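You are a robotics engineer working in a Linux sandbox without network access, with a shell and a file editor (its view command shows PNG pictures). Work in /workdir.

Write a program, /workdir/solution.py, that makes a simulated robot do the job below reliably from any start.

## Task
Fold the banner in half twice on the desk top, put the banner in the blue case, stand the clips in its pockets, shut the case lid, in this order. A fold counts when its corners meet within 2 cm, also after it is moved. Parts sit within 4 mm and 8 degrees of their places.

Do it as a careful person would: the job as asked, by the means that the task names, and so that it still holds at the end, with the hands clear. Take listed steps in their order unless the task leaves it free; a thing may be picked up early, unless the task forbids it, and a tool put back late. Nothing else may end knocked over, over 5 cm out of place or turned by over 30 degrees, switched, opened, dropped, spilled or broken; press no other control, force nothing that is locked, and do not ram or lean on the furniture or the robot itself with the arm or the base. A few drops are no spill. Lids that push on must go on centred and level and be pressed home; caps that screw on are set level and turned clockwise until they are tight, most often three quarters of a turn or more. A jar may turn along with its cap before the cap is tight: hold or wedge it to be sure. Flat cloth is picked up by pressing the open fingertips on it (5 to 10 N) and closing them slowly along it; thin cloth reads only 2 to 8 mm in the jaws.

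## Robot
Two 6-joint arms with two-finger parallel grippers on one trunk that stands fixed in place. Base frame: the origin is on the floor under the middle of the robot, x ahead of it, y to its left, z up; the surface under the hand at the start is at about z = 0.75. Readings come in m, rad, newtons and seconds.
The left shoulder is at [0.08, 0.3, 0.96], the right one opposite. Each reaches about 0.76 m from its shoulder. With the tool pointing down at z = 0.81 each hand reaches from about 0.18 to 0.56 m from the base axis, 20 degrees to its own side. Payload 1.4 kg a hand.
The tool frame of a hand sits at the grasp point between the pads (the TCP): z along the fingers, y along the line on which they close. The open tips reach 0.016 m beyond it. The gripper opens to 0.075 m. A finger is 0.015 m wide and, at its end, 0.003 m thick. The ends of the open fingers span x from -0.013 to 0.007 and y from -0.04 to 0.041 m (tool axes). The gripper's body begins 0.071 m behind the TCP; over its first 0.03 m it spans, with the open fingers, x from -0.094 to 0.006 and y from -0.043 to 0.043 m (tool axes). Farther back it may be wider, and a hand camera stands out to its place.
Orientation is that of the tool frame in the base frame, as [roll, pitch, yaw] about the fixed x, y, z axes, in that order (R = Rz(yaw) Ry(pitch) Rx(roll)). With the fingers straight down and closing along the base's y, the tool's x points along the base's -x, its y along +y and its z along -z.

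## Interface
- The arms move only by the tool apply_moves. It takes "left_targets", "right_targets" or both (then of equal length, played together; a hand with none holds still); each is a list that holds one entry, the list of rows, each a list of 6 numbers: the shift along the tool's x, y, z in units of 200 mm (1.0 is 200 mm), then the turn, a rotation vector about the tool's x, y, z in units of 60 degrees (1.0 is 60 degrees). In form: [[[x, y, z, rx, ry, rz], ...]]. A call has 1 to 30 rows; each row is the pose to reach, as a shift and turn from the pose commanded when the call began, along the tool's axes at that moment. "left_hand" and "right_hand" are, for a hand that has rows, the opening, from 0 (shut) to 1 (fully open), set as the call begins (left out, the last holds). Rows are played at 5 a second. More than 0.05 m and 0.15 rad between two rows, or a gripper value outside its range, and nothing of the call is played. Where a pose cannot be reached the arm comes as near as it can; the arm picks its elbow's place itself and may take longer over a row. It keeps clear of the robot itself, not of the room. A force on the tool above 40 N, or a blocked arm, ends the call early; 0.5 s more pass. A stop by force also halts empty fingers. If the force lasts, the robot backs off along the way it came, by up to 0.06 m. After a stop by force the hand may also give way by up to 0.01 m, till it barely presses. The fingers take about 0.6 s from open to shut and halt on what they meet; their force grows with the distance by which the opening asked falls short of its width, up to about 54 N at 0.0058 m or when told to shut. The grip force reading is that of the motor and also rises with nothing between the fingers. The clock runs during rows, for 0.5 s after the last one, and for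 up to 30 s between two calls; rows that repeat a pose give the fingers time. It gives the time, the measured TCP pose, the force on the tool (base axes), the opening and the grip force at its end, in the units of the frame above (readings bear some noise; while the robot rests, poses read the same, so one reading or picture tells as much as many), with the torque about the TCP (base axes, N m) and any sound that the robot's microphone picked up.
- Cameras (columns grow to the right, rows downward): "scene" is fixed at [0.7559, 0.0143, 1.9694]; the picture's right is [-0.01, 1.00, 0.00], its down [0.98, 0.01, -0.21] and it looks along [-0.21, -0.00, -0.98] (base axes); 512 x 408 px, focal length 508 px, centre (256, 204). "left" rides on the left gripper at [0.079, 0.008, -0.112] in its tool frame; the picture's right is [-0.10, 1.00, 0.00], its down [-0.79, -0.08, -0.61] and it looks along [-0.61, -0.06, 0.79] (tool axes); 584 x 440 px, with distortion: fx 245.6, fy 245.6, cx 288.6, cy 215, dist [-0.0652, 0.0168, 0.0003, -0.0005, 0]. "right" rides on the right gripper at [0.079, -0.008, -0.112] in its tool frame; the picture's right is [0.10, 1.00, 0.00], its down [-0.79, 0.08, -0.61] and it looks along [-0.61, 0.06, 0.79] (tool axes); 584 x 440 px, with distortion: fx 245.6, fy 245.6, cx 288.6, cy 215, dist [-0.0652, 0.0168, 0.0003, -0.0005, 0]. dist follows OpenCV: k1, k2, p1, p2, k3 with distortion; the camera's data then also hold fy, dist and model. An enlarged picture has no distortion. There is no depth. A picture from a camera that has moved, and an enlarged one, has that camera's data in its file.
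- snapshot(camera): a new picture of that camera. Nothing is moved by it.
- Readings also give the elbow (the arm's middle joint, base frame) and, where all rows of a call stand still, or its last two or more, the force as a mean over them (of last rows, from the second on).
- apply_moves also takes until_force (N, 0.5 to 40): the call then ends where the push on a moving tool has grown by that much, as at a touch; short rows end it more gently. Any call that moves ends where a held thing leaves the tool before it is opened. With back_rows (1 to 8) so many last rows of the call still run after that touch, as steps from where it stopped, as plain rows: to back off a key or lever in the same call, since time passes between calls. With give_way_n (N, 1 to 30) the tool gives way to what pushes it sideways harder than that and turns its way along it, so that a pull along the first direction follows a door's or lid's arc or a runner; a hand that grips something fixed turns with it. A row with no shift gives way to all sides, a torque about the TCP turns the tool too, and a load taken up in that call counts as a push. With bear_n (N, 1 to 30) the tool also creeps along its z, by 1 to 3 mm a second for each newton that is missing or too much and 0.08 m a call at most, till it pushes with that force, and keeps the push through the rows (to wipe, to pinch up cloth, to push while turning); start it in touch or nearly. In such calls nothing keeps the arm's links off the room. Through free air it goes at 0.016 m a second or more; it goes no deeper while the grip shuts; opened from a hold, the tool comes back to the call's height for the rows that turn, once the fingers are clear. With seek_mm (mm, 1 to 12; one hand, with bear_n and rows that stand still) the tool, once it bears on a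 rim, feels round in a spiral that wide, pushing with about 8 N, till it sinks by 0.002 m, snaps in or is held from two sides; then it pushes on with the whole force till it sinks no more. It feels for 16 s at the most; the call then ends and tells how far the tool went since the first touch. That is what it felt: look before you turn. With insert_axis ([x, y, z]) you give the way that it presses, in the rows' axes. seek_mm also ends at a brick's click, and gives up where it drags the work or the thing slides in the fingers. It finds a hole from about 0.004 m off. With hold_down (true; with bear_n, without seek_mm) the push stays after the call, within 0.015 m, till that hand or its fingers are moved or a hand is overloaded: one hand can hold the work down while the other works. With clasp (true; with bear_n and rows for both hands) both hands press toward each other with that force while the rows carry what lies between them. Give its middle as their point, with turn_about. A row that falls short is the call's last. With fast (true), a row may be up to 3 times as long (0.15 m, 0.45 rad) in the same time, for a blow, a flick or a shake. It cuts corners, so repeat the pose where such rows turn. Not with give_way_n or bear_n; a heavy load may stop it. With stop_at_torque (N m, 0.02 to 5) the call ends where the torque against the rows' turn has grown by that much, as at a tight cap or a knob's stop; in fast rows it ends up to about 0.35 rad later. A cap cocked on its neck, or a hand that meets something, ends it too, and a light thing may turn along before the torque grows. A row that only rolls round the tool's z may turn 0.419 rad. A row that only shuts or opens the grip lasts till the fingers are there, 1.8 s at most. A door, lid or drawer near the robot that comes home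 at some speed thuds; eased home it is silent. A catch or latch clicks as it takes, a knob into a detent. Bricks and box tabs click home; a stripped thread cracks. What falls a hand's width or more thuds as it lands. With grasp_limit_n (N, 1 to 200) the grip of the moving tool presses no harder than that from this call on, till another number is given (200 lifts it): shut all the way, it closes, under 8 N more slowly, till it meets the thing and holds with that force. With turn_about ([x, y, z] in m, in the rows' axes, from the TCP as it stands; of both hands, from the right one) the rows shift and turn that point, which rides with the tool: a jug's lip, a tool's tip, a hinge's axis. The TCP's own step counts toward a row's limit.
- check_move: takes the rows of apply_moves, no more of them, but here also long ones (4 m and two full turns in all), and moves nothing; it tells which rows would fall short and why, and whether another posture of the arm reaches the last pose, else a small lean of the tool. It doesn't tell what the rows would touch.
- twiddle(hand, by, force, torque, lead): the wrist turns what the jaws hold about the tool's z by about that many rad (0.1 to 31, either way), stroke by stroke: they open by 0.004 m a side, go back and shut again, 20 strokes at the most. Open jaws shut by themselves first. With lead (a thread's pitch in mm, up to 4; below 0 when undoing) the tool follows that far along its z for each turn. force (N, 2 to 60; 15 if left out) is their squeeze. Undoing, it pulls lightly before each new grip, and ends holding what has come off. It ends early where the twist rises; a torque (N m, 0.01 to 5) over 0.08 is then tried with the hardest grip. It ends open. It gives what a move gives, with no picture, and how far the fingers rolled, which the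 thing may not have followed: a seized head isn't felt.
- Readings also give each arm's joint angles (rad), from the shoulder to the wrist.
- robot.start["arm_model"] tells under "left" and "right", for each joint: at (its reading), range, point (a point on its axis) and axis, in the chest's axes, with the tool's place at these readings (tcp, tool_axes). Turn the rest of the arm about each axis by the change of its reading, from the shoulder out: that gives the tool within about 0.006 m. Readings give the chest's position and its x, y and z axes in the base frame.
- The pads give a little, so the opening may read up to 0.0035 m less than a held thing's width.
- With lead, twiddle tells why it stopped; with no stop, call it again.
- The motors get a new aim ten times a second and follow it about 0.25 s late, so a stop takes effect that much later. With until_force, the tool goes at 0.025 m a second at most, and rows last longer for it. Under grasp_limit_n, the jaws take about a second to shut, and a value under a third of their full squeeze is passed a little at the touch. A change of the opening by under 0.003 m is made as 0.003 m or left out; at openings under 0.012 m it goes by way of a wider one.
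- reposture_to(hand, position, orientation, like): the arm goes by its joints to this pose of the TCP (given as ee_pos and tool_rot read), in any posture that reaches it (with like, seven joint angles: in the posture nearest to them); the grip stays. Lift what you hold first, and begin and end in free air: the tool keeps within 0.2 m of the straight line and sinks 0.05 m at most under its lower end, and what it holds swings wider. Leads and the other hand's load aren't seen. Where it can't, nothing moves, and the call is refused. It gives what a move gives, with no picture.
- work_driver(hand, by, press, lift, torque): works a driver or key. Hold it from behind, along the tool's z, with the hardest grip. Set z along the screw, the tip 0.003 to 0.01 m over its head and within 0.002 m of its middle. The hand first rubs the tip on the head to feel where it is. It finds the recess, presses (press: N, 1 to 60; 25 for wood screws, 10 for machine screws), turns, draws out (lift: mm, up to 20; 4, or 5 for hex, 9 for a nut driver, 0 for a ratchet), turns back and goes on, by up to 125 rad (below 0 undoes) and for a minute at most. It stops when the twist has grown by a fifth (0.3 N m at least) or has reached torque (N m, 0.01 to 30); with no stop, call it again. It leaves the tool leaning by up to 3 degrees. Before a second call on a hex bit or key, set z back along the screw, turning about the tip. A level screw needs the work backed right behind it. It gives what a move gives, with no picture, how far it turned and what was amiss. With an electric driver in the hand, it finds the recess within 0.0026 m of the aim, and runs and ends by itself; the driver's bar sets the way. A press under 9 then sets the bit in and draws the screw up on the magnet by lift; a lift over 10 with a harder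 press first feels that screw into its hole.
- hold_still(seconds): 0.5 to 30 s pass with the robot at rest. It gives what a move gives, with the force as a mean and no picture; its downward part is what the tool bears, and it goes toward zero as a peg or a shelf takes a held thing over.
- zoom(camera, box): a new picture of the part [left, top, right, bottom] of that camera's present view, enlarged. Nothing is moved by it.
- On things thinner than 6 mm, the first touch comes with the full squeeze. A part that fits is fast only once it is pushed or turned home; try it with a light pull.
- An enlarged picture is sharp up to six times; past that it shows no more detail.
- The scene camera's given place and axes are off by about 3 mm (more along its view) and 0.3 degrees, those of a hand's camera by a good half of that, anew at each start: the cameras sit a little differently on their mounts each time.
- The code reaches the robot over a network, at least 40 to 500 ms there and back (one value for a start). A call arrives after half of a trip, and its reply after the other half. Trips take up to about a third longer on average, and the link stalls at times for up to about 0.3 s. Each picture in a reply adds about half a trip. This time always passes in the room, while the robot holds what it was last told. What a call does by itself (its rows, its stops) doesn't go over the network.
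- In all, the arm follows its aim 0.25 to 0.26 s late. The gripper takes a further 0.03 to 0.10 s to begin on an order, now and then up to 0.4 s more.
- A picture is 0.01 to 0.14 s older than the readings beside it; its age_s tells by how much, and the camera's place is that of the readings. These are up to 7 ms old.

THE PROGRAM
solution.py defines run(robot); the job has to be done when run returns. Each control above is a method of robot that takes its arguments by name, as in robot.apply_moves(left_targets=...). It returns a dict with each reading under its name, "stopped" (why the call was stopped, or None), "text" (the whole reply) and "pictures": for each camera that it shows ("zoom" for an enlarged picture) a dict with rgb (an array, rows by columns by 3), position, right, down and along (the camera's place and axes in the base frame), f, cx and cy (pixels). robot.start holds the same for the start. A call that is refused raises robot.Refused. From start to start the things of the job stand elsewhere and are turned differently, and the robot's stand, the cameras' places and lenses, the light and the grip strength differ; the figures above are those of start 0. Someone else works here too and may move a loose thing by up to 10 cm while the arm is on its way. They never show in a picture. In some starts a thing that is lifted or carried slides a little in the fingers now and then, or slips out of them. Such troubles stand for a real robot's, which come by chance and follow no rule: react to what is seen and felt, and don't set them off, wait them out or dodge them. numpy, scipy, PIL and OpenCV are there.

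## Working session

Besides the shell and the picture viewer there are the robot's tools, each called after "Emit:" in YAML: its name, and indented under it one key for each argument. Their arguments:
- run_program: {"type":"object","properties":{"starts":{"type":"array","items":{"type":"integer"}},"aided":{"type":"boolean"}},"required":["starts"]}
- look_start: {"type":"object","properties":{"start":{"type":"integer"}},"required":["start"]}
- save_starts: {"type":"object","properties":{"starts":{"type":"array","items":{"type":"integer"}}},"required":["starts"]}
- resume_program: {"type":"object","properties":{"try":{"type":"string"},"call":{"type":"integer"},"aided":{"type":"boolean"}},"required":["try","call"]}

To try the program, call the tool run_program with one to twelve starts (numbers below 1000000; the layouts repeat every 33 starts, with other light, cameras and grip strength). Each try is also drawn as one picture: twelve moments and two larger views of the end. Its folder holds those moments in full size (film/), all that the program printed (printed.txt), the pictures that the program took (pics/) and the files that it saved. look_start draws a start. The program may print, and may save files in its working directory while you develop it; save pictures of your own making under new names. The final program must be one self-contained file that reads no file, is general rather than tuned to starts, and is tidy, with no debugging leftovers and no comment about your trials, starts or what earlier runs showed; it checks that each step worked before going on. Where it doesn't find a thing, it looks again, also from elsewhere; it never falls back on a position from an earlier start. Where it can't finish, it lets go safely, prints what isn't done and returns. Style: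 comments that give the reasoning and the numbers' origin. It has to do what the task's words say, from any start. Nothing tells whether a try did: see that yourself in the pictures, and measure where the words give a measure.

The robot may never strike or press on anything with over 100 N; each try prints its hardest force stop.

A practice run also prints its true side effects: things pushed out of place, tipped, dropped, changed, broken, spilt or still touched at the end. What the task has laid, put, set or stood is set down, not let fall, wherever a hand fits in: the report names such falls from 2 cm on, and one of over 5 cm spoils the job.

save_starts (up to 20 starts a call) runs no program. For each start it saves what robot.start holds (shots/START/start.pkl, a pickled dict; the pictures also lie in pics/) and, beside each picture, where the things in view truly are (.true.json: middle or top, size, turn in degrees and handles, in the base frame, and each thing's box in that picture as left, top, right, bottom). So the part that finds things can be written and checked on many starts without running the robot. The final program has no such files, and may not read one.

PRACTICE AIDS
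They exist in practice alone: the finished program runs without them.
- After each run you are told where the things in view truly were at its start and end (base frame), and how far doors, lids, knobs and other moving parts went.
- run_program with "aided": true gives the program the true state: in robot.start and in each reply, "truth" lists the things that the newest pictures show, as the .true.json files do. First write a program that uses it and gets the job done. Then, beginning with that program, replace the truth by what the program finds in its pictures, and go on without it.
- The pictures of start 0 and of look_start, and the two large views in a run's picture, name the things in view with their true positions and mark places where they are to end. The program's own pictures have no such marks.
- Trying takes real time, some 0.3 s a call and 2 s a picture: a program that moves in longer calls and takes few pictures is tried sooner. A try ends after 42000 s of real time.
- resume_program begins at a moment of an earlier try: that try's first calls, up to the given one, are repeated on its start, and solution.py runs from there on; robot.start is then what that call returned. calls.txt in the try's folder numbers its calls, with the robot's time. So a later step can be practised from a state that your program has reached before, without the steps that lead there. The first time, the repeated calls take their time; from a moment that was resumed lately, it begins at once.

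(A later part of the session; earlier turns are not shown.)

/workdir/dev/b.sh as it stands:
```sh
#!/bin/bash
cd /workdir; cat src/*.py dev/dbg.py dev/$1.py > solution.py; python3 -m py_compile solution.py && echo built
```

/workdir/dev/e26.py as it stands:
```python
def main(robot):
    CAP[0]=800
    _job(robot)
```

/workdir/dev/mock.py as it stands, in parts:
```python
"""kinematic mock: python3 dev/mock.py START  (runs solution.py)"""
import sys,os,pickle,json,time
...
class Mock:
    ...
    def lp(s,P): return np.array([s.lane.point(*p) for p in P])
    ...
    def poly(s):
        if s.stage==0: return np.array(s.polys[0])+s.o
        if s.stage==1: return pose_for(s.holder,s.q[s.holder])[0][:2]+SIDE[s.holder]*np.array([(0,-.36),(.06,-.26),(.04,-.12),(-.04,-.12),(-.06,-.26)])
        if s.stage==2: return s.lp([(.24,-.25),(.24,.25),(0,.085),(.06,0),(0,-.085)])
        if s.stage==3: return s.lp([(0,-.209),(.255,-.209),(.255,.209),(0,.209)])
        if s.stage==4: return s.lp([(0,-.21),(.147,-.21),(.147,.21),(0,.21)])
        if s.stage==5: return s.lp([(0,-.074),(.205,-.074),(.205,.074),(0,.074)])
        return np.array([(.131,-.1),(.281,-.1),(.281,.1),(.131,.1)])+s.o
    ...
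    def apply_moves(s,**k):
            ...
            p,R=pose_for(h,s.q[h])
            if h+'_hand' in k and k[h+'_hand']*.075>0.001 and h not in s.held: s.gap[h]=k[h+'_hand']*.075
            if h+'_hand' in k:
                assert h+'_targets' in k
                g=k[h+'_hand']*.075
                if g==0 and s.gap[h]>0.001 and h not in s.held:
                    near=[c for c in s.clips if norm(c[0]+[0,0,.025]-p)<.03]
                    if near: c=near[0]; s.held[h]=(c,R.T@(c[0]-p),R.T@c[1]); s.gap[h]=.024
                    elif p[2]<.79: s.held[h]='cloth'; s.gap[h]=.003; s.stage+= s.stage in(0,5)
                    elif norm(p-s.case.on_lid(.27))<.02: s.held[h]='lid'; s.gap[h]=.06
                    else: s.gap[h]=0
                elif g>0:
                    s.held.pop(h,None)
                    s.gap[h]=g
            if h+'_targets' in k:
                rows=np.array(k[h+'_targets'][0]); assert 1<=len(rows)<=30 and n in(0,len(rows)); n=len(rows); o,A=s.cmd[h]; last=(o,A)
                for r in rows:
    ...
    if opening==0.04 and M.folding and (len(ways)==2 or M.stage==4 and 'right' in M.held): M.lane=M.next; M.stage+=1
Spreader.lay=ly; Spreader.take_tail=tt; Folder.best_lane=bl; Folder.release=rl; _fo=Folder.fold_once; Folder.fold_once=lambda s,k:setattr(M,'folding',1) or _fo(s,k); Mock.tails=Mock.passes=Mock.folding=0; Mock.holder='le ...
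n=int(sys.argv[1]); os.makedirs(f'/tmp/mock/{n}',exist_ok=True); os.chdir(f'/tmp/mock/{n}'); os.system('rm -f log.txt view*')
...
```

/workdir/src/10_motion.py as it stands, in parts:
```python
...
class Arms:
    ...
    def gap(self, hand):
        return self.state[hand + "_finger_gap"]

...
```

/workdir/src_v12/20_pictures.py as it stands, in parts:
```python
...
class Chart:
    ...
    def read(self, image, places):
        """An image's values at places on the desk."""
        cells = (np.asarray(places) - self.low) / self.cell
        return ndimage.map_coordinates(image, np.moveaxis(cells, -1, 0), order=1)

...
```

```bash
cd /workdir; sed -n 255,310p src/50_cloth.py; cat src/30_bannerview.py src/48_crew.py
```

```text
        """Set down what the hands hold, in the middle of the free desk if it hangs from them, and draw them back."""
        arms = self.arms
        holding = [hand for hand in HANDS if self.holds(hand)]
        if any(fingertips(arms.pose(hand))[2] > DESK_Z + 0.045 for hand in holding):
            self.park([hand for hand in HANDS if hand not in holding])
            lane = Lane([max(self.edge + 0.1, 0.32), self.case.place[1] + 0.38], 0.0)
            height = max(arms.aim[hand][0][2] for hand in holding) - DESK_Z
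            grasp = Grasp(dict.fromkeys(HANDS, POINTING_DOWN), {hand: 0.11 * SIDE[hand] for hand in HANDS}, height)
            path = [grasp.poses(lane, 0.12 * (1 - share), share * height + 0.015) for share in (0.8, 0.4, 0)]
            arms.follow({hand: [poses[hand] for poses in path] for hand in holding}, 0.2)
        shut = [hand for hand in HANDS if arms.gap(hand) < 0.025 and stride(arms.aim[hand], PARKED[hand]) > 0.01]
        if shut:
            arms.grip(dict.fromkeys(shut, 0.04))
        self.park()

    def carry(self, stations, speed=0.2, **options):
        """Both hands through a list of pairs of poses. Returns whether both still hold."""
        stopped = self.arms.follow({hand: [station[hand] for station in stations] for hand in HANDS}, speed, **options)
        return not stopped and all(map(self.holds, HANDS))

    def span(self):
        return norm(fingertips(self.arms.pose("left")) - fingertips(self.arms.pose("right")))

    def hands_lane(self):
        """The lane that starts midway between the hands, square to the line through them."""
        left, right = (fingertips(self.arms.aim[hand])[:2] for hand in HANDS)
        return Lane((left + right) / 2, wrap(bearing(left - right) - np.pi / 2))

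    def hang(self, grasp, lane, ahead, height, speed=0.25):
        """Lift what both hands hold off the desk to a station, turning the pair as they go. Returns whether they hold."""
        starts = [fingertips(self.arms.aim[hand]) for hand in HANDS]
        middle, slant = (starts[0] + starts[1]) / 2, self.hands_lane().slant
        goal = at(lane.point(ahead, np.mean(list(grasp.lefts.values()))), height)
        spans = [norm((starts[0] - starts[1])[:2]), grasp.span]
        before = {hand: yawed(-slant) @ self.arms.aim[hand][1] for hand in HANDS}
        stations = []
        for share in np.linspace(0, 1, 7)[1:]:
            # The pair turns before it is high, where the forearms would be in each other's way.
            turned = min(1.0, 1.5 * share)
            way = Lane((middle + (goal - middle) * share)[:2], slant + (lane.slant - slant) * turned)
            axes = {hand: turn(turn_between(before[hand], grasp.axes[hand]) * turned) @ before[hand] for hand in HANDS}
            lefts = {hand: SIDE[hand] * np.interp(share, [0, 1], spans) / 2 for hand in HANDS}
            stations.append(Grasp(axes, lefts, 0).poses(way, 0, middle[2] - DESK_Z + (goal[2] - middle[2]) * share**0.8))
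        return self.carry(stations, speed)

    def shake(self, swings):
        """Rows to and fro are near the second sway of the hanging cloth: it whips, and layers that cling fall open."""
        rows = {hand: [within_reach(hand, (self.arms.aim[hand][0] + swing * share, self.arms.aim[hand][1]))
                       for share in (1, 0) * 5] for hand, swing in swings.items()}
        return not self.arms.play(rows, wait=8) and all(map(self.holds, swings))

    def shake_out(self, lane):
        return self.shake({hand: np.append(SWING * lane.ahead - 0.005 * SIDE[hand] * lane.left, -0.02) for hand in HANDS})
# ---------------------------------------------------------------------------------------------
# Seeing the banner
# ---------------------------------------------------------------------------------------------

LONG, SHORT = 0.42, 0.297  # the banner's sides, measured where it lay flat


class Tip:
    """A pointed place of the banner's outline, with the two edges that leave it."""

    def __init__(self, place, edges, index=0):
        self.place, self.edges, self.index = place, edges, index
        self.inward = unit(edges[0] + edges[1])
        self.angle = float(np.arccos(np.clip(edges[0] @ edges[1], -1, 1)))
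        self.lack = 0.0  # by how much the cloth falls short of it

    @classmethod
    def square(cls, place, inward):
        return cls(place, [heading(bearing(inward) + side * np.pi / 4) for side in (-1, 1)])

    @classmethod
    def side(cls, place, inward):
        """A place on a straight edge."""
        tip = cls(place, [-across(inward), across(inward)])
        tip.inward = inward
        return tip


class BannerView:
    """The banner's outline on the desk and the tips of that outline, from one picture."""

    def __init__(self, camera, low, high, height=0.002):
        self.camera = camera
        self.chart = chart = Chart(low, high, height)
        self.tint = camera.sample(np.where(camera.hidden, 0, purpleness(camera.rgb)), chart.points)
        self.hidden = cv2.dilate(camera.sample(camera.hidden.astype(np.uint8), chart.points, 1), disc(4))
        self.hidden[[0, 1, -2, -1]] = self.hidden[:, [0, 1, -2, -1]] = 1
        ground = cv2.morphologyEx((self.tint > 0.3).astype(np.uint8), cv2.MORPH_OPEN, disc(1))
        # The print is too pale to tell from the floor by itself, but it is never far from the ground colour.
        mask = ground | (cv2.morphologyEx(ground, cv2.MORPH_CLOSE, disc(11)) & (self.tint > 0.06))
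        labels, count = ndimage.label(ndimage.binary_fill_holes(cv2.morphologyEx(mask, cv2.MORPH_CLOSE, disc(2))))
        sizes = np.bincount(labels.ravel(), minlength=2)[1:]
        self.mask = labels == 1 + sizes.argmax()
        self.area = sizes.max() * chart.cell**2
        self.found = self.area > 4e-4
        self.tips, self.line = [], np.zeros((0, 2))
        if self.found:
            self.middle = chart.points[self.mask][:, :2].mean(0)
            self.line = self._even(chart.outline(self.mask))
            self.seen = chart.read(self.hidden, self.line) == 0
            self.tips = self._find_tips()

    @staticmethod
    def _even(line):
        """The outline smoothed and with one point for each millimetre."""
        line = ndimage.gaussian_filter1d(line, 1.5, axis=0, mode="wrap")
        line = np.vstack([line, line[:1]])
        run = np.append(0, np.cumsum(np.linalg.norm(np.diff(line, axis=0), axis=1)))
        steps = np.arange(0, run[-1], 0.001)
        return np.column_stack([np.interp(steps, run, line[:, k]) for k in (0, 1)])

    def _find_tips(self):
        line = self.line
        ahead, behind = np.roll(line, -18, 0) - line, np.roll(line, 18, 0) - line
        opening = (np.arctan2(behind[:, 1], behind[:, 0]) - np.arctan2(ahead[:, 1], ahead[:, 0])) % (2 * np.pi)
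        sharpest = (opening == ndimage.minimum_filter1d(opening, 31, mode="wrap")) & (opening < np.radians(140))
        return [self._tip_at(index) for index in np.flatnonzero(sharpest & self.seen)]

    def _tip_at(self, index):
        sides = [self.line[(index + sign * np.arange(5, 26)) % len(self.line)] for sign in (1, -1)]
        edges = [unit(side[10:].mean(0) - side[:10].mean(0)) for side in sides]
        tip = Tip(self.line[index], edges, index)
        if tip.angle > np.radians(150):
            tip.inward = across(unit(edges[0] - edges[1]))
        return tip

    def tip_toward(self, direction):
        """The place of the outline that sticks out farthest in a direction."""
        index = int(np.argmax(self.line @ direction))
        return min([tip for tip in self.tips if norm(tip.place - self.line[index]) < 0.012] or [self._tip_at(index)],
                   key=lambda tip: tip.angle)

    def straight(self, index, steps):
        """A point of the line that fits the outline these steps on from an index, and its direction."""
        part = self.line[(index + steps) % len(self.line)]
        way = np.linalg.svd(part - part.mean(0), full_matrices=False)[2][0]
        return part.mean(0), way * np.sign(way @ (part[-1] - part[0]))

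    def corner_toward(self, direction):
        """The corner farthest in a direction, placed where its two edges would meet even if it is turned in."""
        corner = self.tip_toward(direction)
        for _ in range(2):
            (first, onward), (second, back) = (self.straight(corner.index, sign * np.arange(28, 86)) for sign in (1, -1))
            if abs(onward @ back) < 0.9:
                place = first + onward * np.linalg.solve(np.column_stack([onward, -back]), second - first)[0]
                gaps = np.linalg.norm(self.line - place, axis=1)
                corner = Tip(place, [onward, back], int(gaps.argmin()))
                corner.lack = max(0.0, -cv2.pointPolygonTest(self.line.astype(np.float32), tuple(map(float, place)), True))
        return corner

    def along_edge(self, corner, sign, distance):
        """The place on the outline that far from a corner, counterclockwise if the sign is 1."""
        order = (corner.index + sign * np.arange(len(self.line))) % len(self.line)
        index = order[np.argmax(np.linalg.norm(self.line[order] - corner.place, axis=1) >= distance)]
        return Tip.side(self.line[index], across(self.straight(index, np.arange(-22, 41) * sign)[1] * sign))

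    def printed(self, lane, aheads, lefts):
        """The share of the banner that shows print in this part of a lane."""
        local = lane.local(self.chart.points[..., :2] - lane.origin)
        part = (cv2.erode(self.mask.astype(np.uint8), disc(4)) > 0) & (self.hidden == 0)
        for axis, (low, high) in enumerate((aheads, lefts)):
            part &= (low < local[..., axis]) & (local[..., axis] < high)
        return (self.tint[part] < 0.3).sum() / (part.sum() + 100)


class Lane:
    """A strip of the desk along which the banner is drawn out; its trailing edge comes to rest at the origin."""

    def __init__(self, origin, slant, cost=0.0):
        self.origin, self.slant, self.cost = np.array(origin), slant, cost
        self.ahead, self.left = heading(slant), across(heading(slant))

    @classmethod
    def behind(cls, tips):
        """The lane that starts at an end of the banner, given as its left and right tip."""
        return cls((tips[0].place + tips[1].place) / 2, bearing(tips[0].place - tips[1].place) - np.pi / 2)

    def point(self, ahead, left=0.0):
        return self.origin + ahead * self.ahead + left * self.left

    def local(self, way):
        return np.stack([way @ self.ahead, way @ self.left], -1)

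    def sides(self, ahead, width):
        """The places that far ahead on the left and the right edge of a cloth in the lane."""
        return [Tip.side(self.point(ahead, side * width / 2), -side * self.left) for side in (1, -1)]

    def ends(self, depth, left=0.0):
        """The places on the far and the near edge of a cloth in the lane."""
        return [Tip.side(self.point(depth, left), -self.ahead), Tip.side(self.point(0, left), self.ahead)]


class Sheet(Lane):
    """The banner as a lane of about the given slant that starts between its two near corners."""

    def __init__(self, view, slant):
        way = Lane([0, 0], slant)
        self.view, self.near = view, [view.corner_toward(0.8 * side * way.left - way.ahead) for side in (1, -1)]
        lane = Lane.behind(self.near)
        super().__init__(lane.origin, lane.slant)
        self.width = norm(self.near[0].place - self.near[1].place)
        local = self.local(view.line - self.origin)
        self.extent = np.ptp(local, axis=0)
        # The depth in each of five strips, which a layer that sticks out adds to.
        strips = [local[abs(local[:, 1] - share * self.width) < 0.06 * self.width, 0] for share in (0.4, 0.2, 0, -0.2, -0.4)]
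        self.depths = np.array([np.ptp(strip) if len(strip) else 0.0 for strip in strips])
        self.depth = float(np.median(self.depths))
        log('sheet', mm(self.origin), round(self.slant, 2), 'w', mm(self.width), 'd', mm(self.depths), 'ext', mm(self.extent), 'corners', [(mm(c.lack), round(np.degrees(c.angle))) for c in self.near], 'A', round(view.area, 3))

    def is_neat(self, width, depth, most_apart):
        """Whether its outline is that of a fold of this size whose corners lie no farther apart than so.

        A layer that sticks out sideways adds as much to the width, a longer one half as much to the depth.
        A crease that stands up takes some off the depth, and blur takes a millimetre or two off the width.
        """
        apart = np.hypot(max(self.extent[1] - width + 0.001, 0), 2 * max(self.depths.max() - depth - 0.001, 0))
        return (apart < most_apart and max(corner.lack for corner in self.near) < 0.003 + most_apart / 2
                and self.width > width - 0.012 and self.depths.min() > depth - 0.018)

    def on_sides(self, distance):
        """The places on the left and the right edge that far from the near corners."""
        return [self.view.along_edge(corner, sign, distance) for corner, sign in zip(self.near, (-1, 1))]
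# ---------------------------------------------------------------------------------------------
# Getting about
# ---------------------------------------------------------------------------------------------

TRAVEL_HEIGHT = 0.14  # of the TCP, clear of the case's walls, the clips and the crumpled banner


def raised(pose, by):
    return pose[0] + UP * by, pose[1]


class Crew:
    """Arms and eyes together: what every step of the job builds on."""

    def __init__(self, arms, eyes):
        self.arms, self.eyes = arms, eyes

    @property
    def case(self):
        return self.eyes.case

    @property
    def edge(self):
        """The desk's near edge, which the case stands a little way behind."""
        return self.eyes.first_case.place[0] - 0.175

    def route(self, hand, goal, height, pace):
        """Rows to a goal: up, round and down, drawn back toward the robot as far as the open lid requires."""
        start = self.arms.aim[hand]

        def aloft(pose, back):
            point = np.append(pose[0][:2], max(pose[0][2], DESK_Z + height))
            if back == 0:
                return within_reach(hand, (point, pose[1]), ELBOW_BENT)
            out = point[:2] - ARM_ROOT[hand]
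            point[:2] -= unit(out) * np.clip(norm(out) - 0.28, 0, back)
            return upright(hand, point, yaw_of(pose[1]))

        def leg(a, b, speed, between=blend):
            count = int(np.ceil(stride(a, b) / (ROW_TIME * min(speed, pace)) - 0.01))
            return [within_reach(hand, between(a, b, step / count)) for step in range(1, count + 1)]

        best, most = None, -np.inf
        enough = min(0.035, *(self.case.clearance(hand, pose, walls=False) - 0.003 for pose in (start, goal)))
        for back in (0, 0.06, 0.12, 0.2, 0.3):
            corners = [start, aloft(start, 0), aloft(start, back), aloft(goal, back), aloft(goal, 0), goal]
            # The arm trails its rows and so cuts corners, which matters most on the way up and down.
            rows = leg(*corners[0:2], 0.22) + leg(*corners[1:3], 0.3)
            rows += leg(*corners[2:4], 0.42, lambda a, b, share: swung(hand, a, b, share))
            rows += leg(*corners[3:5], 0.3) + leg(*corners[4:6], 0.18) + [within_reach(hand, goal)]
            room = min(self.case.clearance(hand, pose, walls=False) for pose in rows)
            if room > most:
                best, most = rows, room
            if room >= enough:
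                break
        if most < 0.015: log('TIGHT ROUTE', hand, round(most, 3), round(enough, 3))
        return best

    def travel(self, goals, gaps=None, height=TRAVEL_HEIGHT, wait=0, pace=0.5):
        rows = {hand: self.route(hand, goal, height, pace) for hand, goal in goals.items()}
        return self.arms.play(self.in_turn(rows) if len(rows) == 2 else rows, gaps, wait)

    def in_turn(self, rows):
        """Both hands' rows, with one hand setting off later if the arms would otherwise meet on the way."""
        def room(rows):
            count = max(map(len, rows.values()))
            return min(between_arms({hand: poses[min(k, len(poses) - 1)] for hand, poses in rows.items()}) for k in range(count))

        orders = [{**rows, hand: [self.arms.aim[hand]] * delay + rows[hand]} for delay in (0, 3, 6, 12, 24) for hand in HANDS]
        return max(orders, key=lambda order: round(min(room(order), ARM_ROOM + 0.01), 2))

    def park(self, hands=HANDS):
        """Draw the hands back; should that be stopped, they go one by one."""
        for group in [hands] + [[hand] for hand in 2 * tuple(hands)]:
            away = {hand: PARKED[hand] for hand in group if stride(self.arms.aim[hand], PARKED[hand]) > 0.01}
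            if away:
                self.travel(away)
        for hand in hands:
            if stride(self.arms.aim[hand], PARKED[hand]) > 0.01:
                raise Trouble(f"the {hand} arm is blocked")
            self.arms.regain(hand)

    def other_views(self):
        """Pictures of the desk from the hands, for what the scene camera doesn't show. They start and end parked."""
        for hand, ys in (("left", (0.55, 0.25)), ("right", (-0.4, -0.1))):
            for y in ys:
                self.arms.go(hand, looking_pose(hand, at([0.25, y], 0.28), at([0.48, y], 0)), speed=0.3, wait=1)
                camera = self.eyes.from_hand(hand)
                self.arms.go(hand, PARKED[hand], speed=0.3)
                yield camera

    def locate_case(self):
        """Find the case: where it was, else anywhere, else with the hands' cameras."""
        eyes = self.eyes
        if self.case and eyes.check_case(self.case):
            return
        if not (eyes.find_case(eyes.scene()) or any(map(eyes.find_case, self.other_views()))):
            raise Trouble("the open case is not to be seen")
```

```bash
cd /workdir; cat src/10_motion.py
```

```text
import re
from contextlib import suppress
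from copy import copy
from functools import lru_cache
from itertools import chain, islice, product

import numpy as np
import cv2
from scipy import ndimage
from scipy.optimize import least_squares
from scipy.spatial.transform import Rotation

# ---------------------------------------------------------------------------------------------
# Geometry of the arms
# ---------------------------------------------------------------------------------------------

HANDS = ("left", "right")
SIDE = {"left": 1.0, "right": -1.0}
OTHER = {"left": "right", "right": "left"}
DESK_Z = 0.75
TIP = 0.016  # the fingertips reach this far beyond the TCP
FULL_GAP = 0.075
ROW_TIME, LONGEST_ROW = 0.2, 0.125
UP = np.array([0.0, 0.0, 1.0])
POINTING_DOWN = np.diag([-1.0, 1.0, -1.0])

# Link sizes and joint ranges, read off robot.start["arm_model"].
ARM_ROOT = {hand: np.array([0.06, 0.3 * SIDE[hand]]) for hand in HANDS}
SHOULDER_OUT, SHOULDER_Z = 0.02, 0.96
UPPER_ARM, FOREARM, WRIST_LINK, ELBOW_ZERO = 0.264, 0.2523, 0.074, 0.240
WRIST_TO_TCP = np.array([0.0437, 0.0, 0.1664])
JOINT_LOW = np.array([-2.58, -1.536, 0.30, -1.536, -1.536, -2.059])
JOINT_HIGH = np.array([2.58, 2.059, 3.054, 1.536, 1.536, 2.059])
# Where there is a choice the elbow is kept bent: stretched, its friction can read as a force of 40 N on the tool.
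ELBOW_BENT = 0.58
MOST_TWIST = 1.92  # of the hand's yaw from the arm's own direction: the last joint's range, less a margin
# The joints' zero errors turn the hand everywhere, but were measured to shift it by under 2 mm at this place.
HOME = {hand: (np.array([0.397, 0.3 * SIDE[hand], 0.883]), POINTING_DOWN) for hand in HANDS}
# Friction stops each joint short of its command; this is four fifths of that angle, so as not to overshoot.
JOINT_DRAG = np.radians([0.25, 1.0, 0.8, 0.6, 0.35, 0.6])
# Spheres (x, y, z, radius in the tool's axes) round wrist, gripper, fingers and camera, sized from pictures.
HAND_SPHERES = np.array([[-0.044, 0, -0.166, 0.045], [-0.044, 0, -0.115, 0.052], [-0.04, 0.035, -0.07, 0.035],
                         [-0.04, -0.035, -0.07, 0.035], [-0.02, 0.035, -0.03, 0.022], [-0.02, -0.035, -0.03, 0.022],
                         [-0.003, 0.025, 0.004, 0.012], [-0.003, -0.025, 0.004, 0.012], [0.035, 0, -0.125, 0.022],
                         [0.079, 0, -0.112, 0.025]])
# The robot refuses poses that it reckons too near to itself; these margins cover how its reckoning differs from the spheres.
ARM_ROOM, TRUNK_ROOM = 0.02, 0.015
# Reasons for a stop that a sticking joint can also set off.
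FALSE_ALARMS = ("arm was blocked", "fell short")


class Trouble(Exception):
    """A step failed in a way that the program cannot mend."""


def unit(v):
    return np.asarray(v, float) / (np.linalg.norm(v) + 1e-12)


def norm(v):
    return float(np.linalg.norm(v))


def wrap(angle, period=2 * np.pi):
    return (angle + period / 2) % period - period / 2


def bearing(v):
    return float(np.arctan2(v[1], v[0]))


def heading(angle):
    return np.array([np.cos(angle), np.sin(angle)])


def across(v):
    """The plane vector v turned a quarter turn to the left."""
    return np.array([-v[1], v[0]])


def at(xy, height):
    """The point this high above the desk."""
    return np.array([xy[0], xy[1], DESK_Z + height])


def turn(rotvec):
    return cv2.Rodrigues(np.asarray(rotvec, float))[0]


def yawed(yaw):
    return turn(UP * yaw)


def turn_between(a, b):
    """Rotation vector, in base axes, that takes orientation a to b."""
    return Rotation.from_matrix(b @ a.T).as_rotvec()


def tool(yaw, tilt=0.0, toward=None):
    """Fingers down, closing across the direction yaw, then swung out by tilt toward a bearing."""
    toward = yaw if toward is None else toward
    axis = np.array([np.sin(toward), -np.cos(toward), 0.0])
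    return turn(axis * tilt) @ turn(UP * yaw) @ POINTING_DOWN


def outward(hand, point):
    """The bearing of a point as seen from the arm's first joint."""
    return bearing(np.asarray(point)[:2] - ARM_ROOT[hand])


def joints_for(hand, position, axes):
    """Inverse kinematics: the six joint angles, and by how far (m) the pose is beyond the stretched arm."""
    wrist = position - axes @ WRIST_TO_TCP
    swing = outward(hand, wrist)
    local = turn(-UP * swing) @ axes
    sideways = np.arcsin(np.clip(local[1, 2], -1, 1))
    pitch = np.arctan2(local[0, 2], local[2, 2]) % (2 * np.pi)
    roll = bearing(((turn([0, pitch, 0]) @ turn([-sideways, 0, 0])).T @ local)[:, 0])
    out = norm(wrist[:2] - ARM_ROOT[hand]) - SHOULDER_OUT - WRIST_LINK * np.sin(pitch)
    up = wrist[2] - SHOULDER_Z - WRIST_LINK * np.cos(pitch)
    span = np.hypot(out, up)
    bend = np.arccos(np.clip((span**2 - UPPER_ARM**2 - FOREARM**2) / (2 * UPPER_ARM * FOREARM), -1, 1))
    shoulder = np.arctan2(out, up) - np.arctan2(FOREARM * np.sin(bend), UPPER_ARM + FOREARM * np.cos(bend))
    elbow = bend + ELBOW_ZERO
    joints = np.array([swing, shoulder, elbow, wrap(pitch - shoulder - elbow), sideways, roll])
    return joints, max(0.0, span - UPPER_ARM - FOREARM)


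def pose_for(hand, joints):
    """Forward kinematics."""
    swing, shoulder, elbow, wrist, sideways, roll = joints
    slopes = np.array([shoulder, shoulder + elbow - ELBOW_ZERO, shoulder + elbow + wrist])
    links = np.array([UPPER_ARM, FOREARM, WRIST_LINK])
    centre = np.append(ARM_ROOT[hand] + heading(swing) * (SHOULDER_OUT + links @ np.sin(slopes)),
                       SHOULDER_Z + links @ np.cos(slopes))
    axes = turn(UP * swing) @ turn([0, slopes[2], 0]) @ turn([-sideways, 0, 0]) @ turn(UP * roll)
    return centre + axes @ WRIST_TO_TCP, axes


def jacobian(hand, joints):
    """Shift and turn of the tool (rows) for each joint (columns)."""
    position, axes = pose_for(hand, joints)
    nudged = [pose_for(hand, joints + 1e-5 * step) for step in np.eye(6)]
    return np.array([np.append(p - position, turn_between(axes, r)) for p, r in nudged]).T / 1e-5


def joint_room(hand, position, axes, elbow=ELBOW_BENT):
    """How far (rad) the joint nearest to a limit stays from it at this pose; below 0 if out of reach."""
    joints, beyond = joints_for(hand, position, axes)
    return float(min(*(joints - JOINT_LOW), *(JOINT_HIGH - joints), joints[2] - elbow)) - 10 * beyond


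def blend(a, b, share):
    return a[0] + (b[0] - a[0]) * share, turn(turn_between(a[1], b[1]) * share) @ a[1]


def stride(a, b):
    """The distance between two poses; as in a row's limits, 3 rad count as a metre."""
    return max(norm(b[0] - a[0]), norm(turn_between(a[1], b[1])) / 3)


def within_reach(hand, pose, elbow=0.0):
    """The pose, with the fingers swung outward as far as it takes to keep the joints off their limits."""
    point, axes = pose
    pivot = np.append(-across(heading(outward(hand, point))), 0)
    best, most = pose, -np.inf
    for tilt in np.arange(0, 1.2, 0.03):
        leaning = turn(pivot * tilt) @ axes
        room = joint_room(hand, point, leaning, elbow)
        if room > 0.05:
            return point, leaning
        if room > most + 0.01:
            best, most = (point, leaning), room
    return best


def swung(hand, a, b, share):
    """A pose between a and b on an arc round the arm's root, on which no joint turns the long way round."""
    polar = [np.array([outward(hand, p), norm(p[:2] - ARM_ROOT[hand]), p[2]]) for p, _ in (a, b)]
    swing, radius, z = polar[0] + share * (polar[1] - polar[0])
    joints = [joints_for(hand, *pose)[0] for pose in (a, b)]
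    axes = pose_for(hand, joints[0] + share * (joints[1] - joints[0]))[1]
    return np.append(ARM_ROOT[hand] + radius * heading(swing), z), axes


def arm_spheres(hand, pose):
    """Middles and radii of spheres that hold the arm from the middle of the upper arm on."""
    point, axes = pose
    swing, shoulder, elbow, wrist = joints_for(hand, point, axes)[0][:4]

    def along(slope):
        return np.append(np.sin(slope) * heading(swing), np.cos(slope))

    joint = np.append(ARM_ROOT[hand] + SHOULDER_OUT * heading(swing), SHOULDER_Z) + UPPER_ARM * along(shoulder)
    forearm = joint + np.outer(np.linspace(0, FOREARM, 5), along(shoulder + elbow - ELBOW_ZERO))
    motor = point - axes @ WRIST_TO_TCP + 0.055 * along(shoulder + elbow + wrist - np.pi / 2)
    middles = np.vstack([forearm, motor, point + HAND_SPHERES[:, :3] @ axes.T, joint - 0.1 * along(shoulder)])
    return middles, np.concatenate([[0.071] + [0.05] * 4, [0.042], HAND_SPHERES[:, 3], [0.045]])


def between_spheres(some, others):
    return float((np.linalg.norm(some[0][:, None] - others[0], axis=-1) - some[1][:, None] - others[1]).min())


def between_arms(poses):
    """How far the two arms stay from each other."""
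    return between_spheres(*(arm_spheres(hand, poses[hand]) for hand in HANDS))


def off_trunk(hand, pose):
    """How far the hand stays from the beam that carries the arms, whose size is that which check_move keeps off."""
    middles, radii = arm_spheres(hand, pose)
    return float((np.linalg.norm(np.maximum(np.abs(middles) - [0.166, 0.44, 0.871], 0), axis=1) - radii).min())


def off_desk(hand, pose):
    """How far the gripper's body and the camera stay above the desk."""
    middles, radii = arm_spheres(hand, pose)
    return float((middles[:, 2] - radii)[radii >= 0.025].min() - DESK_Z)


def yaw_of(axes):
    """The yaw that tool() was given, for a tool that leans by less than a quarter turn."""
    lean = np.cross(axes[:, 2], -UP)
    return bearing(turn(unit(lean) * np.arccos(np.clip(-axes[2, 2], -1, 1))) @ -axes[:, 0])


def upright(hand, point, yaw=None, room=0.15):
    """The pose at a point with the fingers as near to vertical as the reach allows."""
    point, out = np.array(point, float), outward(hand, point)
    yaw = out if yaw is None else out + np.clip(wrap(yaw - out), -1.8, 1.8)
    poses = [(point, tool(yaw, tilt, out)) for tilt in np.arange(0, 1.6, 0.04)]
    rooms = [min(joint_room(hand, *pose), room) for pose in poses]
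    return poses[int(np.argmax(rooms))]


def fingertips(pose):
    return pose[0] + TIP * pose[1][:, 2]


def fingertips_at(hand, point, axes):
    """The pose with the fingertips at a point, its axes turned and swung outward no more than the joints require."""
    out = outward(hand, point)
    twist = wrap(yaw_of(axes) - out)
    axes = yawed(np.clip(twist, -MOST_TWIST, MOST_TWIST) - twist) @ axes
    best, most = None, -np.inf
    for tilt in np.arange(0, 1.6, 0.04):
        leaning = turn(np.append(-across(heading(out)), 0) * tilt) @ axes
        pose = point - TIP * leaning[:, 2], leaning
        room = joint_room(hand, *pose)
        if room > 0.11:
            return pose
        if room > most + 0.01:
            best, most = pose, room
    return best


def both_at(places, axes):
    """Poses for both hands' fingertips at these places, leaning apart as far as the arms need room."""
    pivot = np.append(across(unit((places["left"] - places["right"])[:2])), 0)
    best, most = None, -np.inf
    for lean in np.arange(0, 0.71, 0.1):
        poses = {hand: fingertips_at(hand, places[hand], turn(pivot * lean * SIDE[hand]) @ axes[hand]) for hand in HANDS}
        room = between_arms(poses)
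        if room > ARM_ROOM:
            return poses
        if room > most:
            best, most = poses, room
    return best


class Arms:
    """Moves the hands to true poses in the base frame, making up for the joints' zero errors and friction."""

    def __init__(self, robot):
        self.robot = robot
        self.state = robot.start
        self.zero_error = {hand: np.zeros(6) for hand in HANDS}
        self.shift = {hand: np.zeros(3) for hand in HANDS}
        self.sent, self.aim, self.lead = {}, {}, {}
        self.clicks, self.adrift = 0, set()
        for hand in HANDS:
            self.take_reading_as_aim(hand)

    def reading(self, hand):
        axes = Rotation.from_euler("xyz", self.state[hand + "_tool_rot"]).as_matrix()
        return np.array(self.state[hand + "_ee_pos"]), axes

    def joints(self, hand):
        return joints_for(hand, *self.reading(hand))[0] + self.zero_error[hand]

    def joints_at(self, hand, pose):
        return joints_for(hand, pose[0] - self.shift[hand], pose[1])[0]

    def pose(self, hand, joints=None):
        point, axes = pose_for(hand, self.joints(hand) if joints is None else joints)
        return point + self.shift[hand], axes

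    def gap(self, hand):
        return self.state[hand + "_finger_gap"]

    def set_zero_error(self, hand, zero_error):
        aim = self.joints_at(hand, self.aim[hand]) + zero_error - self.zero_error[hand]
        self.zero_error[hand] = zero_error
        self.shift[hand] = HOME[hand][0] - pose_for(hand, joints_for(hand, *HOME[hand])[0] + zero_error)[0]
        self.aim[hand] = self.pose(hand, aim)

    def take_reading_as_aim(self, hand):
        self.sent[hand], self.aim[hand], self.lead[hand] = self.reading(hand), self.pose(hand), np.zeros(6)

    def regain(self, hand):
        """Rows count from the commanded pose, which is only roughly known after a stop: this sets it anew, in free air."""
        if hand in self.adrift:
            point, axes = self.sent[hand]
            with suppress(self.robot.Refused):
                self.state = self.robot.reposture_to(hand=hand, position=point.tolist(), like=list(self.state[hand + "_joint angles"]),
                                                     orientation=Rotation.from_matrix(axes).as_euler("xyz").tolist())
                self.adrift.remove(hand)

    def _commands(self, hand, poses):
        """The poses to ask for: each joint's command leads by its drag in the direction in which it moves."""
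        commands, before = [], self.joints_at(hand, self.aim[hand])
        for pose in poses:
            joints, lead = self.joints_at(hand, pose), self.lead[hand]
            self.lead[hand] = np.clip(lead + 3 * (joints - before), np.minimum(lead, -JOINT_DRAG), np.maximum(lead, JOINT_DRAG))
            commands.append(pose_for(hand, np.clip(joints + self.lead[hand] - self.zero_error[hand], JOINT_LOW, JOINT_HIGH)))
            before = joints
        return commands

    def _play(self, rows, gaps=None, **options):
        """One call of apply_moves. Returns why it ended early, if it did."""
        commands = {hand: self._commands(hand, poses) for hand, poses in rows.items()}
        for hand, poses in commands.items():
            origin, axes = self.sent[hand]
            options[hand + "_targets"] = [[
                (axes.T @ (p - origin) / 0.2).tolist() + (axes.T @ turn_between(axes, r) / (np.pi / 3)).tolist()
                for p, r in poses]]
            if max(map(stride, [self.sent[hand]] + poses, poses)) > 0.049:
                options["fast"] = True
        for hand, gap in (gaps or {}).items():
            options[hand + "_hand"] = float(np.clip(gap / FULL_GAP, 0, 1))
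        try:
            self.state = self.robot.apply_moves(**options)
        except self.robot.Refused as refusal:
            log('REFUSED', refusal)
            return f"refused: {refusal}"
        self.clicks += "click" in self.state["text"]
        stopped = self.state["stopped"]
        short = re.search(r"out of reach.*?row (\d+)", self.state["text"])
        if short and not stopped:
            stopped = f"fell short in row {short[1]}"
        for hand in HANDS if stopped else ():
            # A stop also makes an idle hand's present place its command.
            self.take_reading_as_aim(hand)
            self.adrift.add(hand)
        for hand in () if stopped else rows:
            self.sent[hand], self.aim[hand] = commands[hand][-1], rows[hand][-1]
        return stopped

    def follow(self, paths, speed=0.2, gaps=None, wait=0, **options):
        """Move the hands in step through their waypoints; speed is in m/s, or a list with one for each leg."""
        legs = len(next(iter(paths.values())))
        rows = {hand: [] for hand in paths}
        for leg, pace in enumerate(np.broadcast_to(speed, legs)):
            ends = {hand: (path[leg - 1] if leg else self.aim[hand], path[leg]) for hand, path in paths.items()}
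            count = max(1, int(np.ceil(max(stride(*pair) for pair in ends.values()) / (ROW_TIME * pace))))
            shares = np.arange(1, count + 1) / count
            if leg == legs - 1 and pace > 0.15:
                shares = np.insert(shares, -1, 1 - 0.25 / count)  # a gentle stop, as the wrist trails
            for hand, pair in ends.items():
                rows[hand] += [within_reach(hand, blend(*pair, share)) for share in shares]
        return self.play(rows, gaps, wait, **options)

    def play(self, rows, gaps=None, wait=0, despite=FALSE_ALARMS, **options):
        """Any number of rows; a hand that has fewer waits for the other. A stop for a reason in despite is passed over once."""
        count = max(map(len, rows.values())) + wait
        steps = {hand: [self.aim[hand]] for hand in rows}
        for index in range(count):
            ends = {hand: (steps[hand][-1], poses[min(index, len(poses) - 1)]) for hand, poses in rows.items()}
            parts = 1 + int(max(stride(*pair) for pair in ends.values()) / LONGEST_ROW)
            for hand, pair in ends.items():
                steps[hand] += [blend(*pair, part / parts) for part in range(1, parts + 1)]
        for first in range(1, len(next(iter(steps.values()))), 30):
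            stopped = self._play({hand: poses[first:first + 30] for hand, poses in steps.items()}, gaps, **options)
            row = re.search(r"in row (\d+)", stopped or "")
            if row and any(reason in stopped for reason in despite):
                rest = {hand: poses[min(first + int(row[1]), len(poses)) - 1:] for hand, poses in steps.items()}
                return self.play(rest, gaps, despite=(), **options)
            if stopped:
                return stopped
        return None

    def go(self, hand, *waypoints, gap=None, **options):
        return self.follow({hand: list(waypoints)}, gaps=None if gap is None else {hand: gap}, **options)

    def grip(self, gaps, **options):
        return self.play({hand: [self.aim[hand]] for hand in gaps}, gaps, **options)

    def settle(self, hands, tolerance=0.001, tries=4):
        """Nudge the joints' commands till the hands, which must be free of contact, rest at their aims."""
        for _ in range(tries):
            off = [hand for hand in hands if stride(self.pose(hand), self.aim[hand]) > tolerance]
            if not off:
                return
            for hand in off:
                miss = self.joints_at(hand, self.aim[hand]) - self.joints(hand)
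                way = np.sign(miss)
                # A joint sticks till its command is a whole drag ahead; what it already has of that counts.
                lead = way * np.maximum(way * (self.lead[hand] + miss), 0.8 * JOINT_DRAG)
                self.lead[hand] = np.where(np.abs(miss) > 0.001, lead, self.lead[hand])
            self.play({hand: [self.aim[hand]] for hand in off})
```

```bash
cd /workdir; python3 - <<'E'
s=open('dev/mock.py').read()
s=s.replace("s.held[h]='cloth'; s.gap[h]=.003; s.stage+= s.stage in(0,5)","s.held[h]='cloth'; s.gap[h]=.003; s.gath=s.stage==4; s.stage+= s.stage in(0,5)")
s=s.replace("if s.stage==4: return s.lp([(0,-.21),(.147,-.21),(.147,.21),(0,.21)])","if s.stage==4: w=.202 if s.gath else .21; return s.lp([(0,-w),(.147,-w),(.147,w),(0,w)])")
s=s.replace("Mock.tails=Mock.passes","Mock.gath=Mock.tails=Mock.passes")
open('dev/mock.py','w').write(s)
E
dev/b.sh e26; (time CLOTH=1 python3 dev/mock.py 7 3) 2>&1 | cut -c1-220 | tail -70
```

```text
built
The banner is folded and in the case, the clips stand in the pockets, and the lid is shut.
[1.9|1] case [435,-315] [ -0. 105.] 1.0
[1.9|2] cal scene [-0.3  0.4 -0.1] [-0.02 -0.01  0.01] 1.0
[4.4|2] cal right [ 0.2 -0.2 -0. ] [ 0.02  0.03 -0.02] 1.0
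[6.9|3] cal right [-0.2 -0.  -0. ] [-0.02 -0.04  0.01] 1.0
[10.0|3] cal right [-0.2  0.3  0.2] [ 0.   -0.01  0.02] 0.99
[15.4|4] cal left [-0.1 -0.1  0.3] [0.06 0.02 0.03] 1.0
[17.3|4] cal left [ 0.1 -0.1 -0.3] [-0.1  -0.01 -0.02] 0.99
[20.6|4] clips []
[20.6|4] clips []
[20.6|4] sheet [299,124] -0.0 w 420 d [256,257,257,257,257] ext [258,422] corners [('1', 90), ('2', 90)] A 0.108
[20.6|4]   TRUE 3:[0,210,4] 0:[1,-208,4] 2:[255,210,4] 1:[256,-208,4]
[20.6|5] case [435,-315] [ -0. 105.] 1.0
[20.6|5] checkpoint flat_21 21
[20.6|8] plan ([('[449,334]', 90, 0), ('[448,-86]', 90, 0)], '[350,138]') 1.4
[32.1|8] pinch l [449,334] ang 180 yaw 90 tilt 0.0 askew 90  press -0,-0,-20 shut -0,-0,-20 up 2,0,23 gap 0.003
[32.1|8] pinch r [448,-86] ang 180 yaw 90 tilt 0.0 askew 90  press -0,-0,-20 shut -0,-0,-20 up 1,1,22 gap 0.003
[38.6|9]    still [[89,-222,-162],[344,-222,-162],[344,196,-162],[89,196,-162]] span 380
[43.5|9]    down [[-176,-222,-9],[79,-222,-9],[79,196,-9],[-176,196,-9]] span 380
[50.1|9] sheet [350,136] -0.0 w 422 d [148,149,149,149,149] ext [150,423] corners [('1', 91), ('2', 89)] A 0.063
[50.1|9] FOLD1 true 0 True top-bottom l,r ['[0,0,0]', '[0,0,0]'] [[0,-208,4],[0,-208,4],[-1,212,4],[-1,212,4]]
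[50.1|9] checkpoint fold1_42 42
[59.9|10]   keel pressed [[0,-208,4],[0,-208,4],[-1,212,4],[-1,212,4]] [0.006, 0.006]
[59.9|12] plan 0 [368,136] [(0, 0.0), (np.float64(0.75), 0.0)] ('[402,299]', np.float64(-1.35)) 1.3
[70.0|12] pinch l [506,136] ang 180 yaw -0 tilt 0.0 askew 90  press 0,0,-20 shut 0,0,-20 up -0,-1,22 gap 0.003
[86.2|13] sheet [349,137] -0.0 w 407 d [148,148,148,149,148] ext [149,406] corners [('1', 90), ('3', 88)] A 0.06
[86.2|13]   keel ridge [[0,-200,4],[0,-200,4],[-1,204,4],[-1,204,4]] [0.04, 0.04]
[91.0|13]    hover r [0,0,0]
[97.7|13] MOCK low right 0.749
[98.6|13] MOCK low right 0.744
[99.5|13] MOCK low right 0.744
[100.4|13] MOCK low right 0.747
[101.3|13] MOCK low right 0.748
[102.2|13]    risen -22 [0,0,0]
[102.2|13] MOCK low right 0.748
[103.3|13] MOCK low right 0.748
[104.2|13] MOCK low right 0.748
[104.2|13] MOCK low right 0.748
[105.3|13]    shut [0,0,0] 0.003
[105.3|13]   keel right [[0,-201,4],[0,-201,4],[-1,203,4],[-1,203,4]] [0.04, 0.003]
[108.6|13]    hover l [1,0,3]
[118.9|13]    risen -19 [0,0,0]
[122.0|13]    shut [0,0,0] 0.003
[122.0|13]   keel left [[0,-200,4],[0,-200,4],[-1,204,4],[-1,204,4]] [0.003, 0.003]
[132.1|14]    still [[140,-451,-225],[140,-451,-225],[140,-47,-225],[140,-47,-225]] span 119
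[145.3|14]    down [[156,-131,-10],[156,-131,-10],[-239,-42,-10],[-239,-42,-10]] span 118
[155.1|14]    opened 0 [[0,-74,4],[0,-74,4],[0,-74,4],[0,-74,4]]
[158.0|14]    FOLD2 149 0 [[0,-74,4],[0,-74,4],[0,-74,4],[0,-74,4]]
[158.0|14] case [435,-315] [ -0. 105.] 1.0
[160.2|15]    risen -24 [0,0,-1]
[161.5|15]    shut [0,0,-1] 0.003
[171.9|15]    inside 0 [[-44,-100,4],[-44,-100,4],[-44,-100,4],[-44,-100,4]]
[177.3|16] case [435,-315] [ -0. 105.] 0.92
[177.3|16] sheet [466,-213] -1.57 w 150 d [201,201,202,200,201] ext [202,152] corners [('1', 90), ('1', 90)] A 0.03
[177.3|16] STOWED x [-45,107] y [-99,103] rim [104,124]
[177.3|16] FOLD3 true 0 True [[202,-75,4],[202,-75,4],[202,-75,4],[202,-75,4]]
[177.3|16] checkpoint fold3_139 139
[177.3|17]   ban stowed [[391,-415,4],[391,-415,4],[391,-415,4],[391,-415,4]] 0 -750 [0,0,0,0]

real	0m17.501s
user	0m16.462s
sys	0m0.544s
```

```bash
cd /workdir; sed -i 's/CAP\[0\]=800/CAP[0]=1100/' dev/e26.py; dev/b.sh e26; for n in 2 24 13 16; do (python3 dev/mock.py $n > /tmp/mock_$n.txt 2>&1 &) ; done; sleep 150; for n in 2 24 13 16; do echo == $n; grep -v "MOCK low\|\] cal \|checkpoint" /tmp/mock_$n.txt | grep -i "Stopped\|The banner\|Trace\|Error\|MOCK\|ROUND\|FOLD\|STOWED\|TIGHT\|REFUSED\|pressed\|plan" | cut -c1-170 | head -40; done
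```

```text
built
== 2
The banner is folded and in the case, the clips stand in the pockets, and the lid is shut.
[45.5|13] ROUND diagonal False
[132.3|23] MOCK stage 2 lane [55,476] 0.0
[173.5|28] MOCK stage 3 lane [55,423] 0.0
[180.5|30] ROUND turn True
[209.4|35] MOCK stage 3 lane [55,453] 0.0
[216.4|44] plan ([('[414,397]', 90, 0), ('[413,-22]', 91, 0)], '[350,158]') 1.4
[248.3|47] FOLD1 true 0 True top-bottom l,r ['[0,0,0]', '[0,0,0]'] [[1,-210,4],[1,-210,4],[1,210,4],[1,210,4]]
[258.1|50]   keel pressed [[1,-210,4],[1,-210,4],[1,210,4],[1,210,4]] [0.006, 0.006]
[258.1|57] plan 0 [367,158] [(-0.15, -0.6), (np.float64(0.75), 0.0)] ('[404,282]', np.float64(-1.5)) 1.2
[362.0|63]    FOLD2 149 0 [[0,-74,4],[0,-74,4],[0,-74,4],[0,-74,4]]
[380.7|68] STOWED x [-45,107] y [-99,102] rim [105,120]
[380.7|68] FOLD3 true 0 True [[202,-74,4],[202,-74,4],[202,-74,4],[202,-74,4]]
[380.7|69]   ban stowed [[341,-365,4],[341,-365,4],[341,-365,4],[341,-365,4]] 0 -750 [0,0,0,0]
[577.5|108] MOCK near lid right 0.004 [ 0.567 -0.265  1.078]
[577.5|108] MOCK near lid right -0.004 [ 0.572 -0.265  1.072]
[577.5|108] MOCK near lid right -0.01 [ 0.577 -0.265  1.066]
[577.5|108] MOCK near lid right -0.012 [ 0.581 -0.265  1.06 ]
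[577.5|108] MOCK near lid right -0.012 [ 0.581 -0.265  1.06 ]
== 24
The banner is folded and in the case, the clips stand in the pockets, and the lid is shut.
[92.4|18] ROUND diagonal False
[178.6|29] MOCK stage 2 lane [55,476] 0.0
[220.4|35] MOCK stage 3 lane [55,423] 0.0
[227.4|37] ROUND turn True
[255.5|43] MOCK stage 3 lane [55,393] 0.0
[262.9|53] plan ([('[414,437]', 90, 0), ('[413,17]', 90, 0)], '[350,198]') 2.7
[294.8|58] FOLD1 true 0 True top-bottom l,r ['[0,0,0]', '[0,0,0]'] [[-1,-209,4],[-1,-209,4],[1,211,4],[1,211,4]]
[305.8|60]   keel pressed [[-1,-209,4],[-1,-209,4],[1,211,4],[1,211,4]] [0.006, 0.006]
[305.8|66] plan 0 [368,197] [(0, -0.75), (np.float64(0.75), 0.0)] ('[404,262]', np.float64(-1.5)) 1.3
[409.2|74]    FOLD2 150 0 [[0,-74,4],[0,-74,4],[0,-74,4],[0,-74,4]]
[426.9|79] STOWED x [-44,107] y [-100,102] rim [110,112]
[426.9|79] FOLD3 true 0 True [[202,-74,4],[202,-74,4],[202,-74,4],[202,-74,4]]
[426.9|80]   ban stowed [[341,-265,4],[341,-265,4],[341,-265,4],[341,-265,4]] 0 -750 [0,0,0,0]
[626.7|116] MOCK near lid right 0.004 [ 0.566 -0.165  1.077]
[626.7|116] MOCK near lid right -0.003 [ 0.571 -0.165  1.071]
[626.7|116] MOCK near lid right -0.01 [ 0.576 -0.165  1.064]
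[626.7|116] MOCK near lid right -0.012 [ 0.581 -0.165  1.057]
[626.7|116] MOCK near lid right -0.012 [ 0.581 -0.165  1.057]
== 13
Stopped, as the open case is not to be seen. Not done: shut the lid.
[59.4|16] ROUND diagonal False
[149.2|26] MOCK stage 2 lane [35,476] 0.0
[190.4|32] MOCK stage 3 lane [35,483] 0.0
[197.6|35] ROUND turn True
[226.5|40] MOCK stage 3 lane [35,363] 0.0
[226.5|40] MOCK near lid right 0.008 [0.535 0.054 0.778]
[227.4|40] MOCK near lid right 0.004 [0.545 0.054 0.779]
[228.3|40] MOCK near lid right 0.005 [0.547 0.055 0.793]
[228.3|40] MOCK near lid right 0.007 [0.547 0.055 0.81 ]
[228.3|40] MOCK near lid right 0.008 [0.545 0.054 0.824]
[229.6|40] TIGHT ROUTE right 0.014 0.005
[233.7|50] plan ([('[445,457]', 89, 0), ('[444,39]', 91, 0.3)], '[350,248]') 4.2
[264.0|54] FOLD1 true 0 True top-bottom l,r ['[0,0,0]', '[0,0,0]'] [[0,-210,4],[0,-210,4],[0,210,4],[0,210,4]]
[264.0|55]   keel pressed [[0,-210,4],[0,-210,4],[0,210,4],[0,210,4]] [0.04, 0.04]
[264.0|60] plan 0 [368,248] [(0, -0.45), (np.float64(0.75), 0.3)] ('[432,319]', np.float64(-1.35)) 1.6
[358.3|68]    FOLD2 149 0 [[0,-74,4],[0,-74,4],[0,-74,4],[0,-74,4]]
[376.2|74] STOWED x [-45,107] y [-101,100] rim [98,98]
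[376.2|74] FOLD3 true 0 True [[201,-74,4],[201,-74,4],[201,-74,4],[201,-74,4]]
[376.2|75]   ban stowed [[391,-215,4],[391,-215,4],[391,-215,4],[391,-215,4]] 0 -750 [0,0,0,0]
[573.6|114] MOCK near lid right 0.003 [ 0.615 -0.115  1.071]
[573.6|114] MOCK near lid right -0.007 [ 0.624 -0.115  1.065]
[573.6|114] MOCK near lid right -0.012 [ 0.632 -0.115  1.06 ]
[573.6|114] MOCK near lid right -0.012 [ 0.632 -0.115  1.06 ]
== 16
The banner is folded and in the case, the clips stand in the pockets, and the lid is shut.
[63.8|15] ROUND diagonal False
[150.0|26] MOCK stage 2 lane [35,476] 0.0
[190.0|32] MOCK stage 3 lane [35,483] 0.0
[196.6|34] ROUND turn True
[224.9|41] MOCK stage 3 lane [35,483] 0.0
[231.3|51] plan ([('[443,177]', -90, 0), ('[444,-241]', 90, 0)], '[350,-32]') 2.5
[260.8|55] FOLD1 true 0 True top-bottom l,r ['[0,0,0]', '[0,0,0]'] [[1,-210,4],[1,-210,4],[0,210,4],[0,210,4]]
[270.6|56]   keel pressed [[1,-210,4],[1,-210,4],[0,210,4],[0,210,4]] [0.006, 0.006]
[270.6|64] plan 0.3 [368,-32] [(0, -0.75), (np.float64(0.75), 0.0)] ('[369,160]', np.float64(-1.2)) 1.8
[366.8|70]    FOLD2 149 0 [[0,-74,4],[0,-74,4],[0,-74,4],[0,-74,4]]
[386.4|75] STOWED x [-44,107] y [-100,101] rim [105,105]
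[386.4|75] FOLD3 true 0 True [[199,-78,4],[199,-78,4],[199,-78,4],[199,-78,4]]
[386.4|76]   ban stowed [[391,-615,4],[391,-615,4],[391,-615,4],[391,-615,4]] 0 -750 [0,0,0,0]
[586.5|112] MOCK near lid right 0.005 [ 0.613 -0.515  1.071]
[586.5|112] MOCK near lid right -0.005 [ 0.622 -0.515  1.066]
[586.5|112] MOCK near lid right -0.012 [ 0.631 -0.515  1.061]
[586.5|112] MOCK near lid right -0.012 [ 0.631 -0.515  1.061]
```

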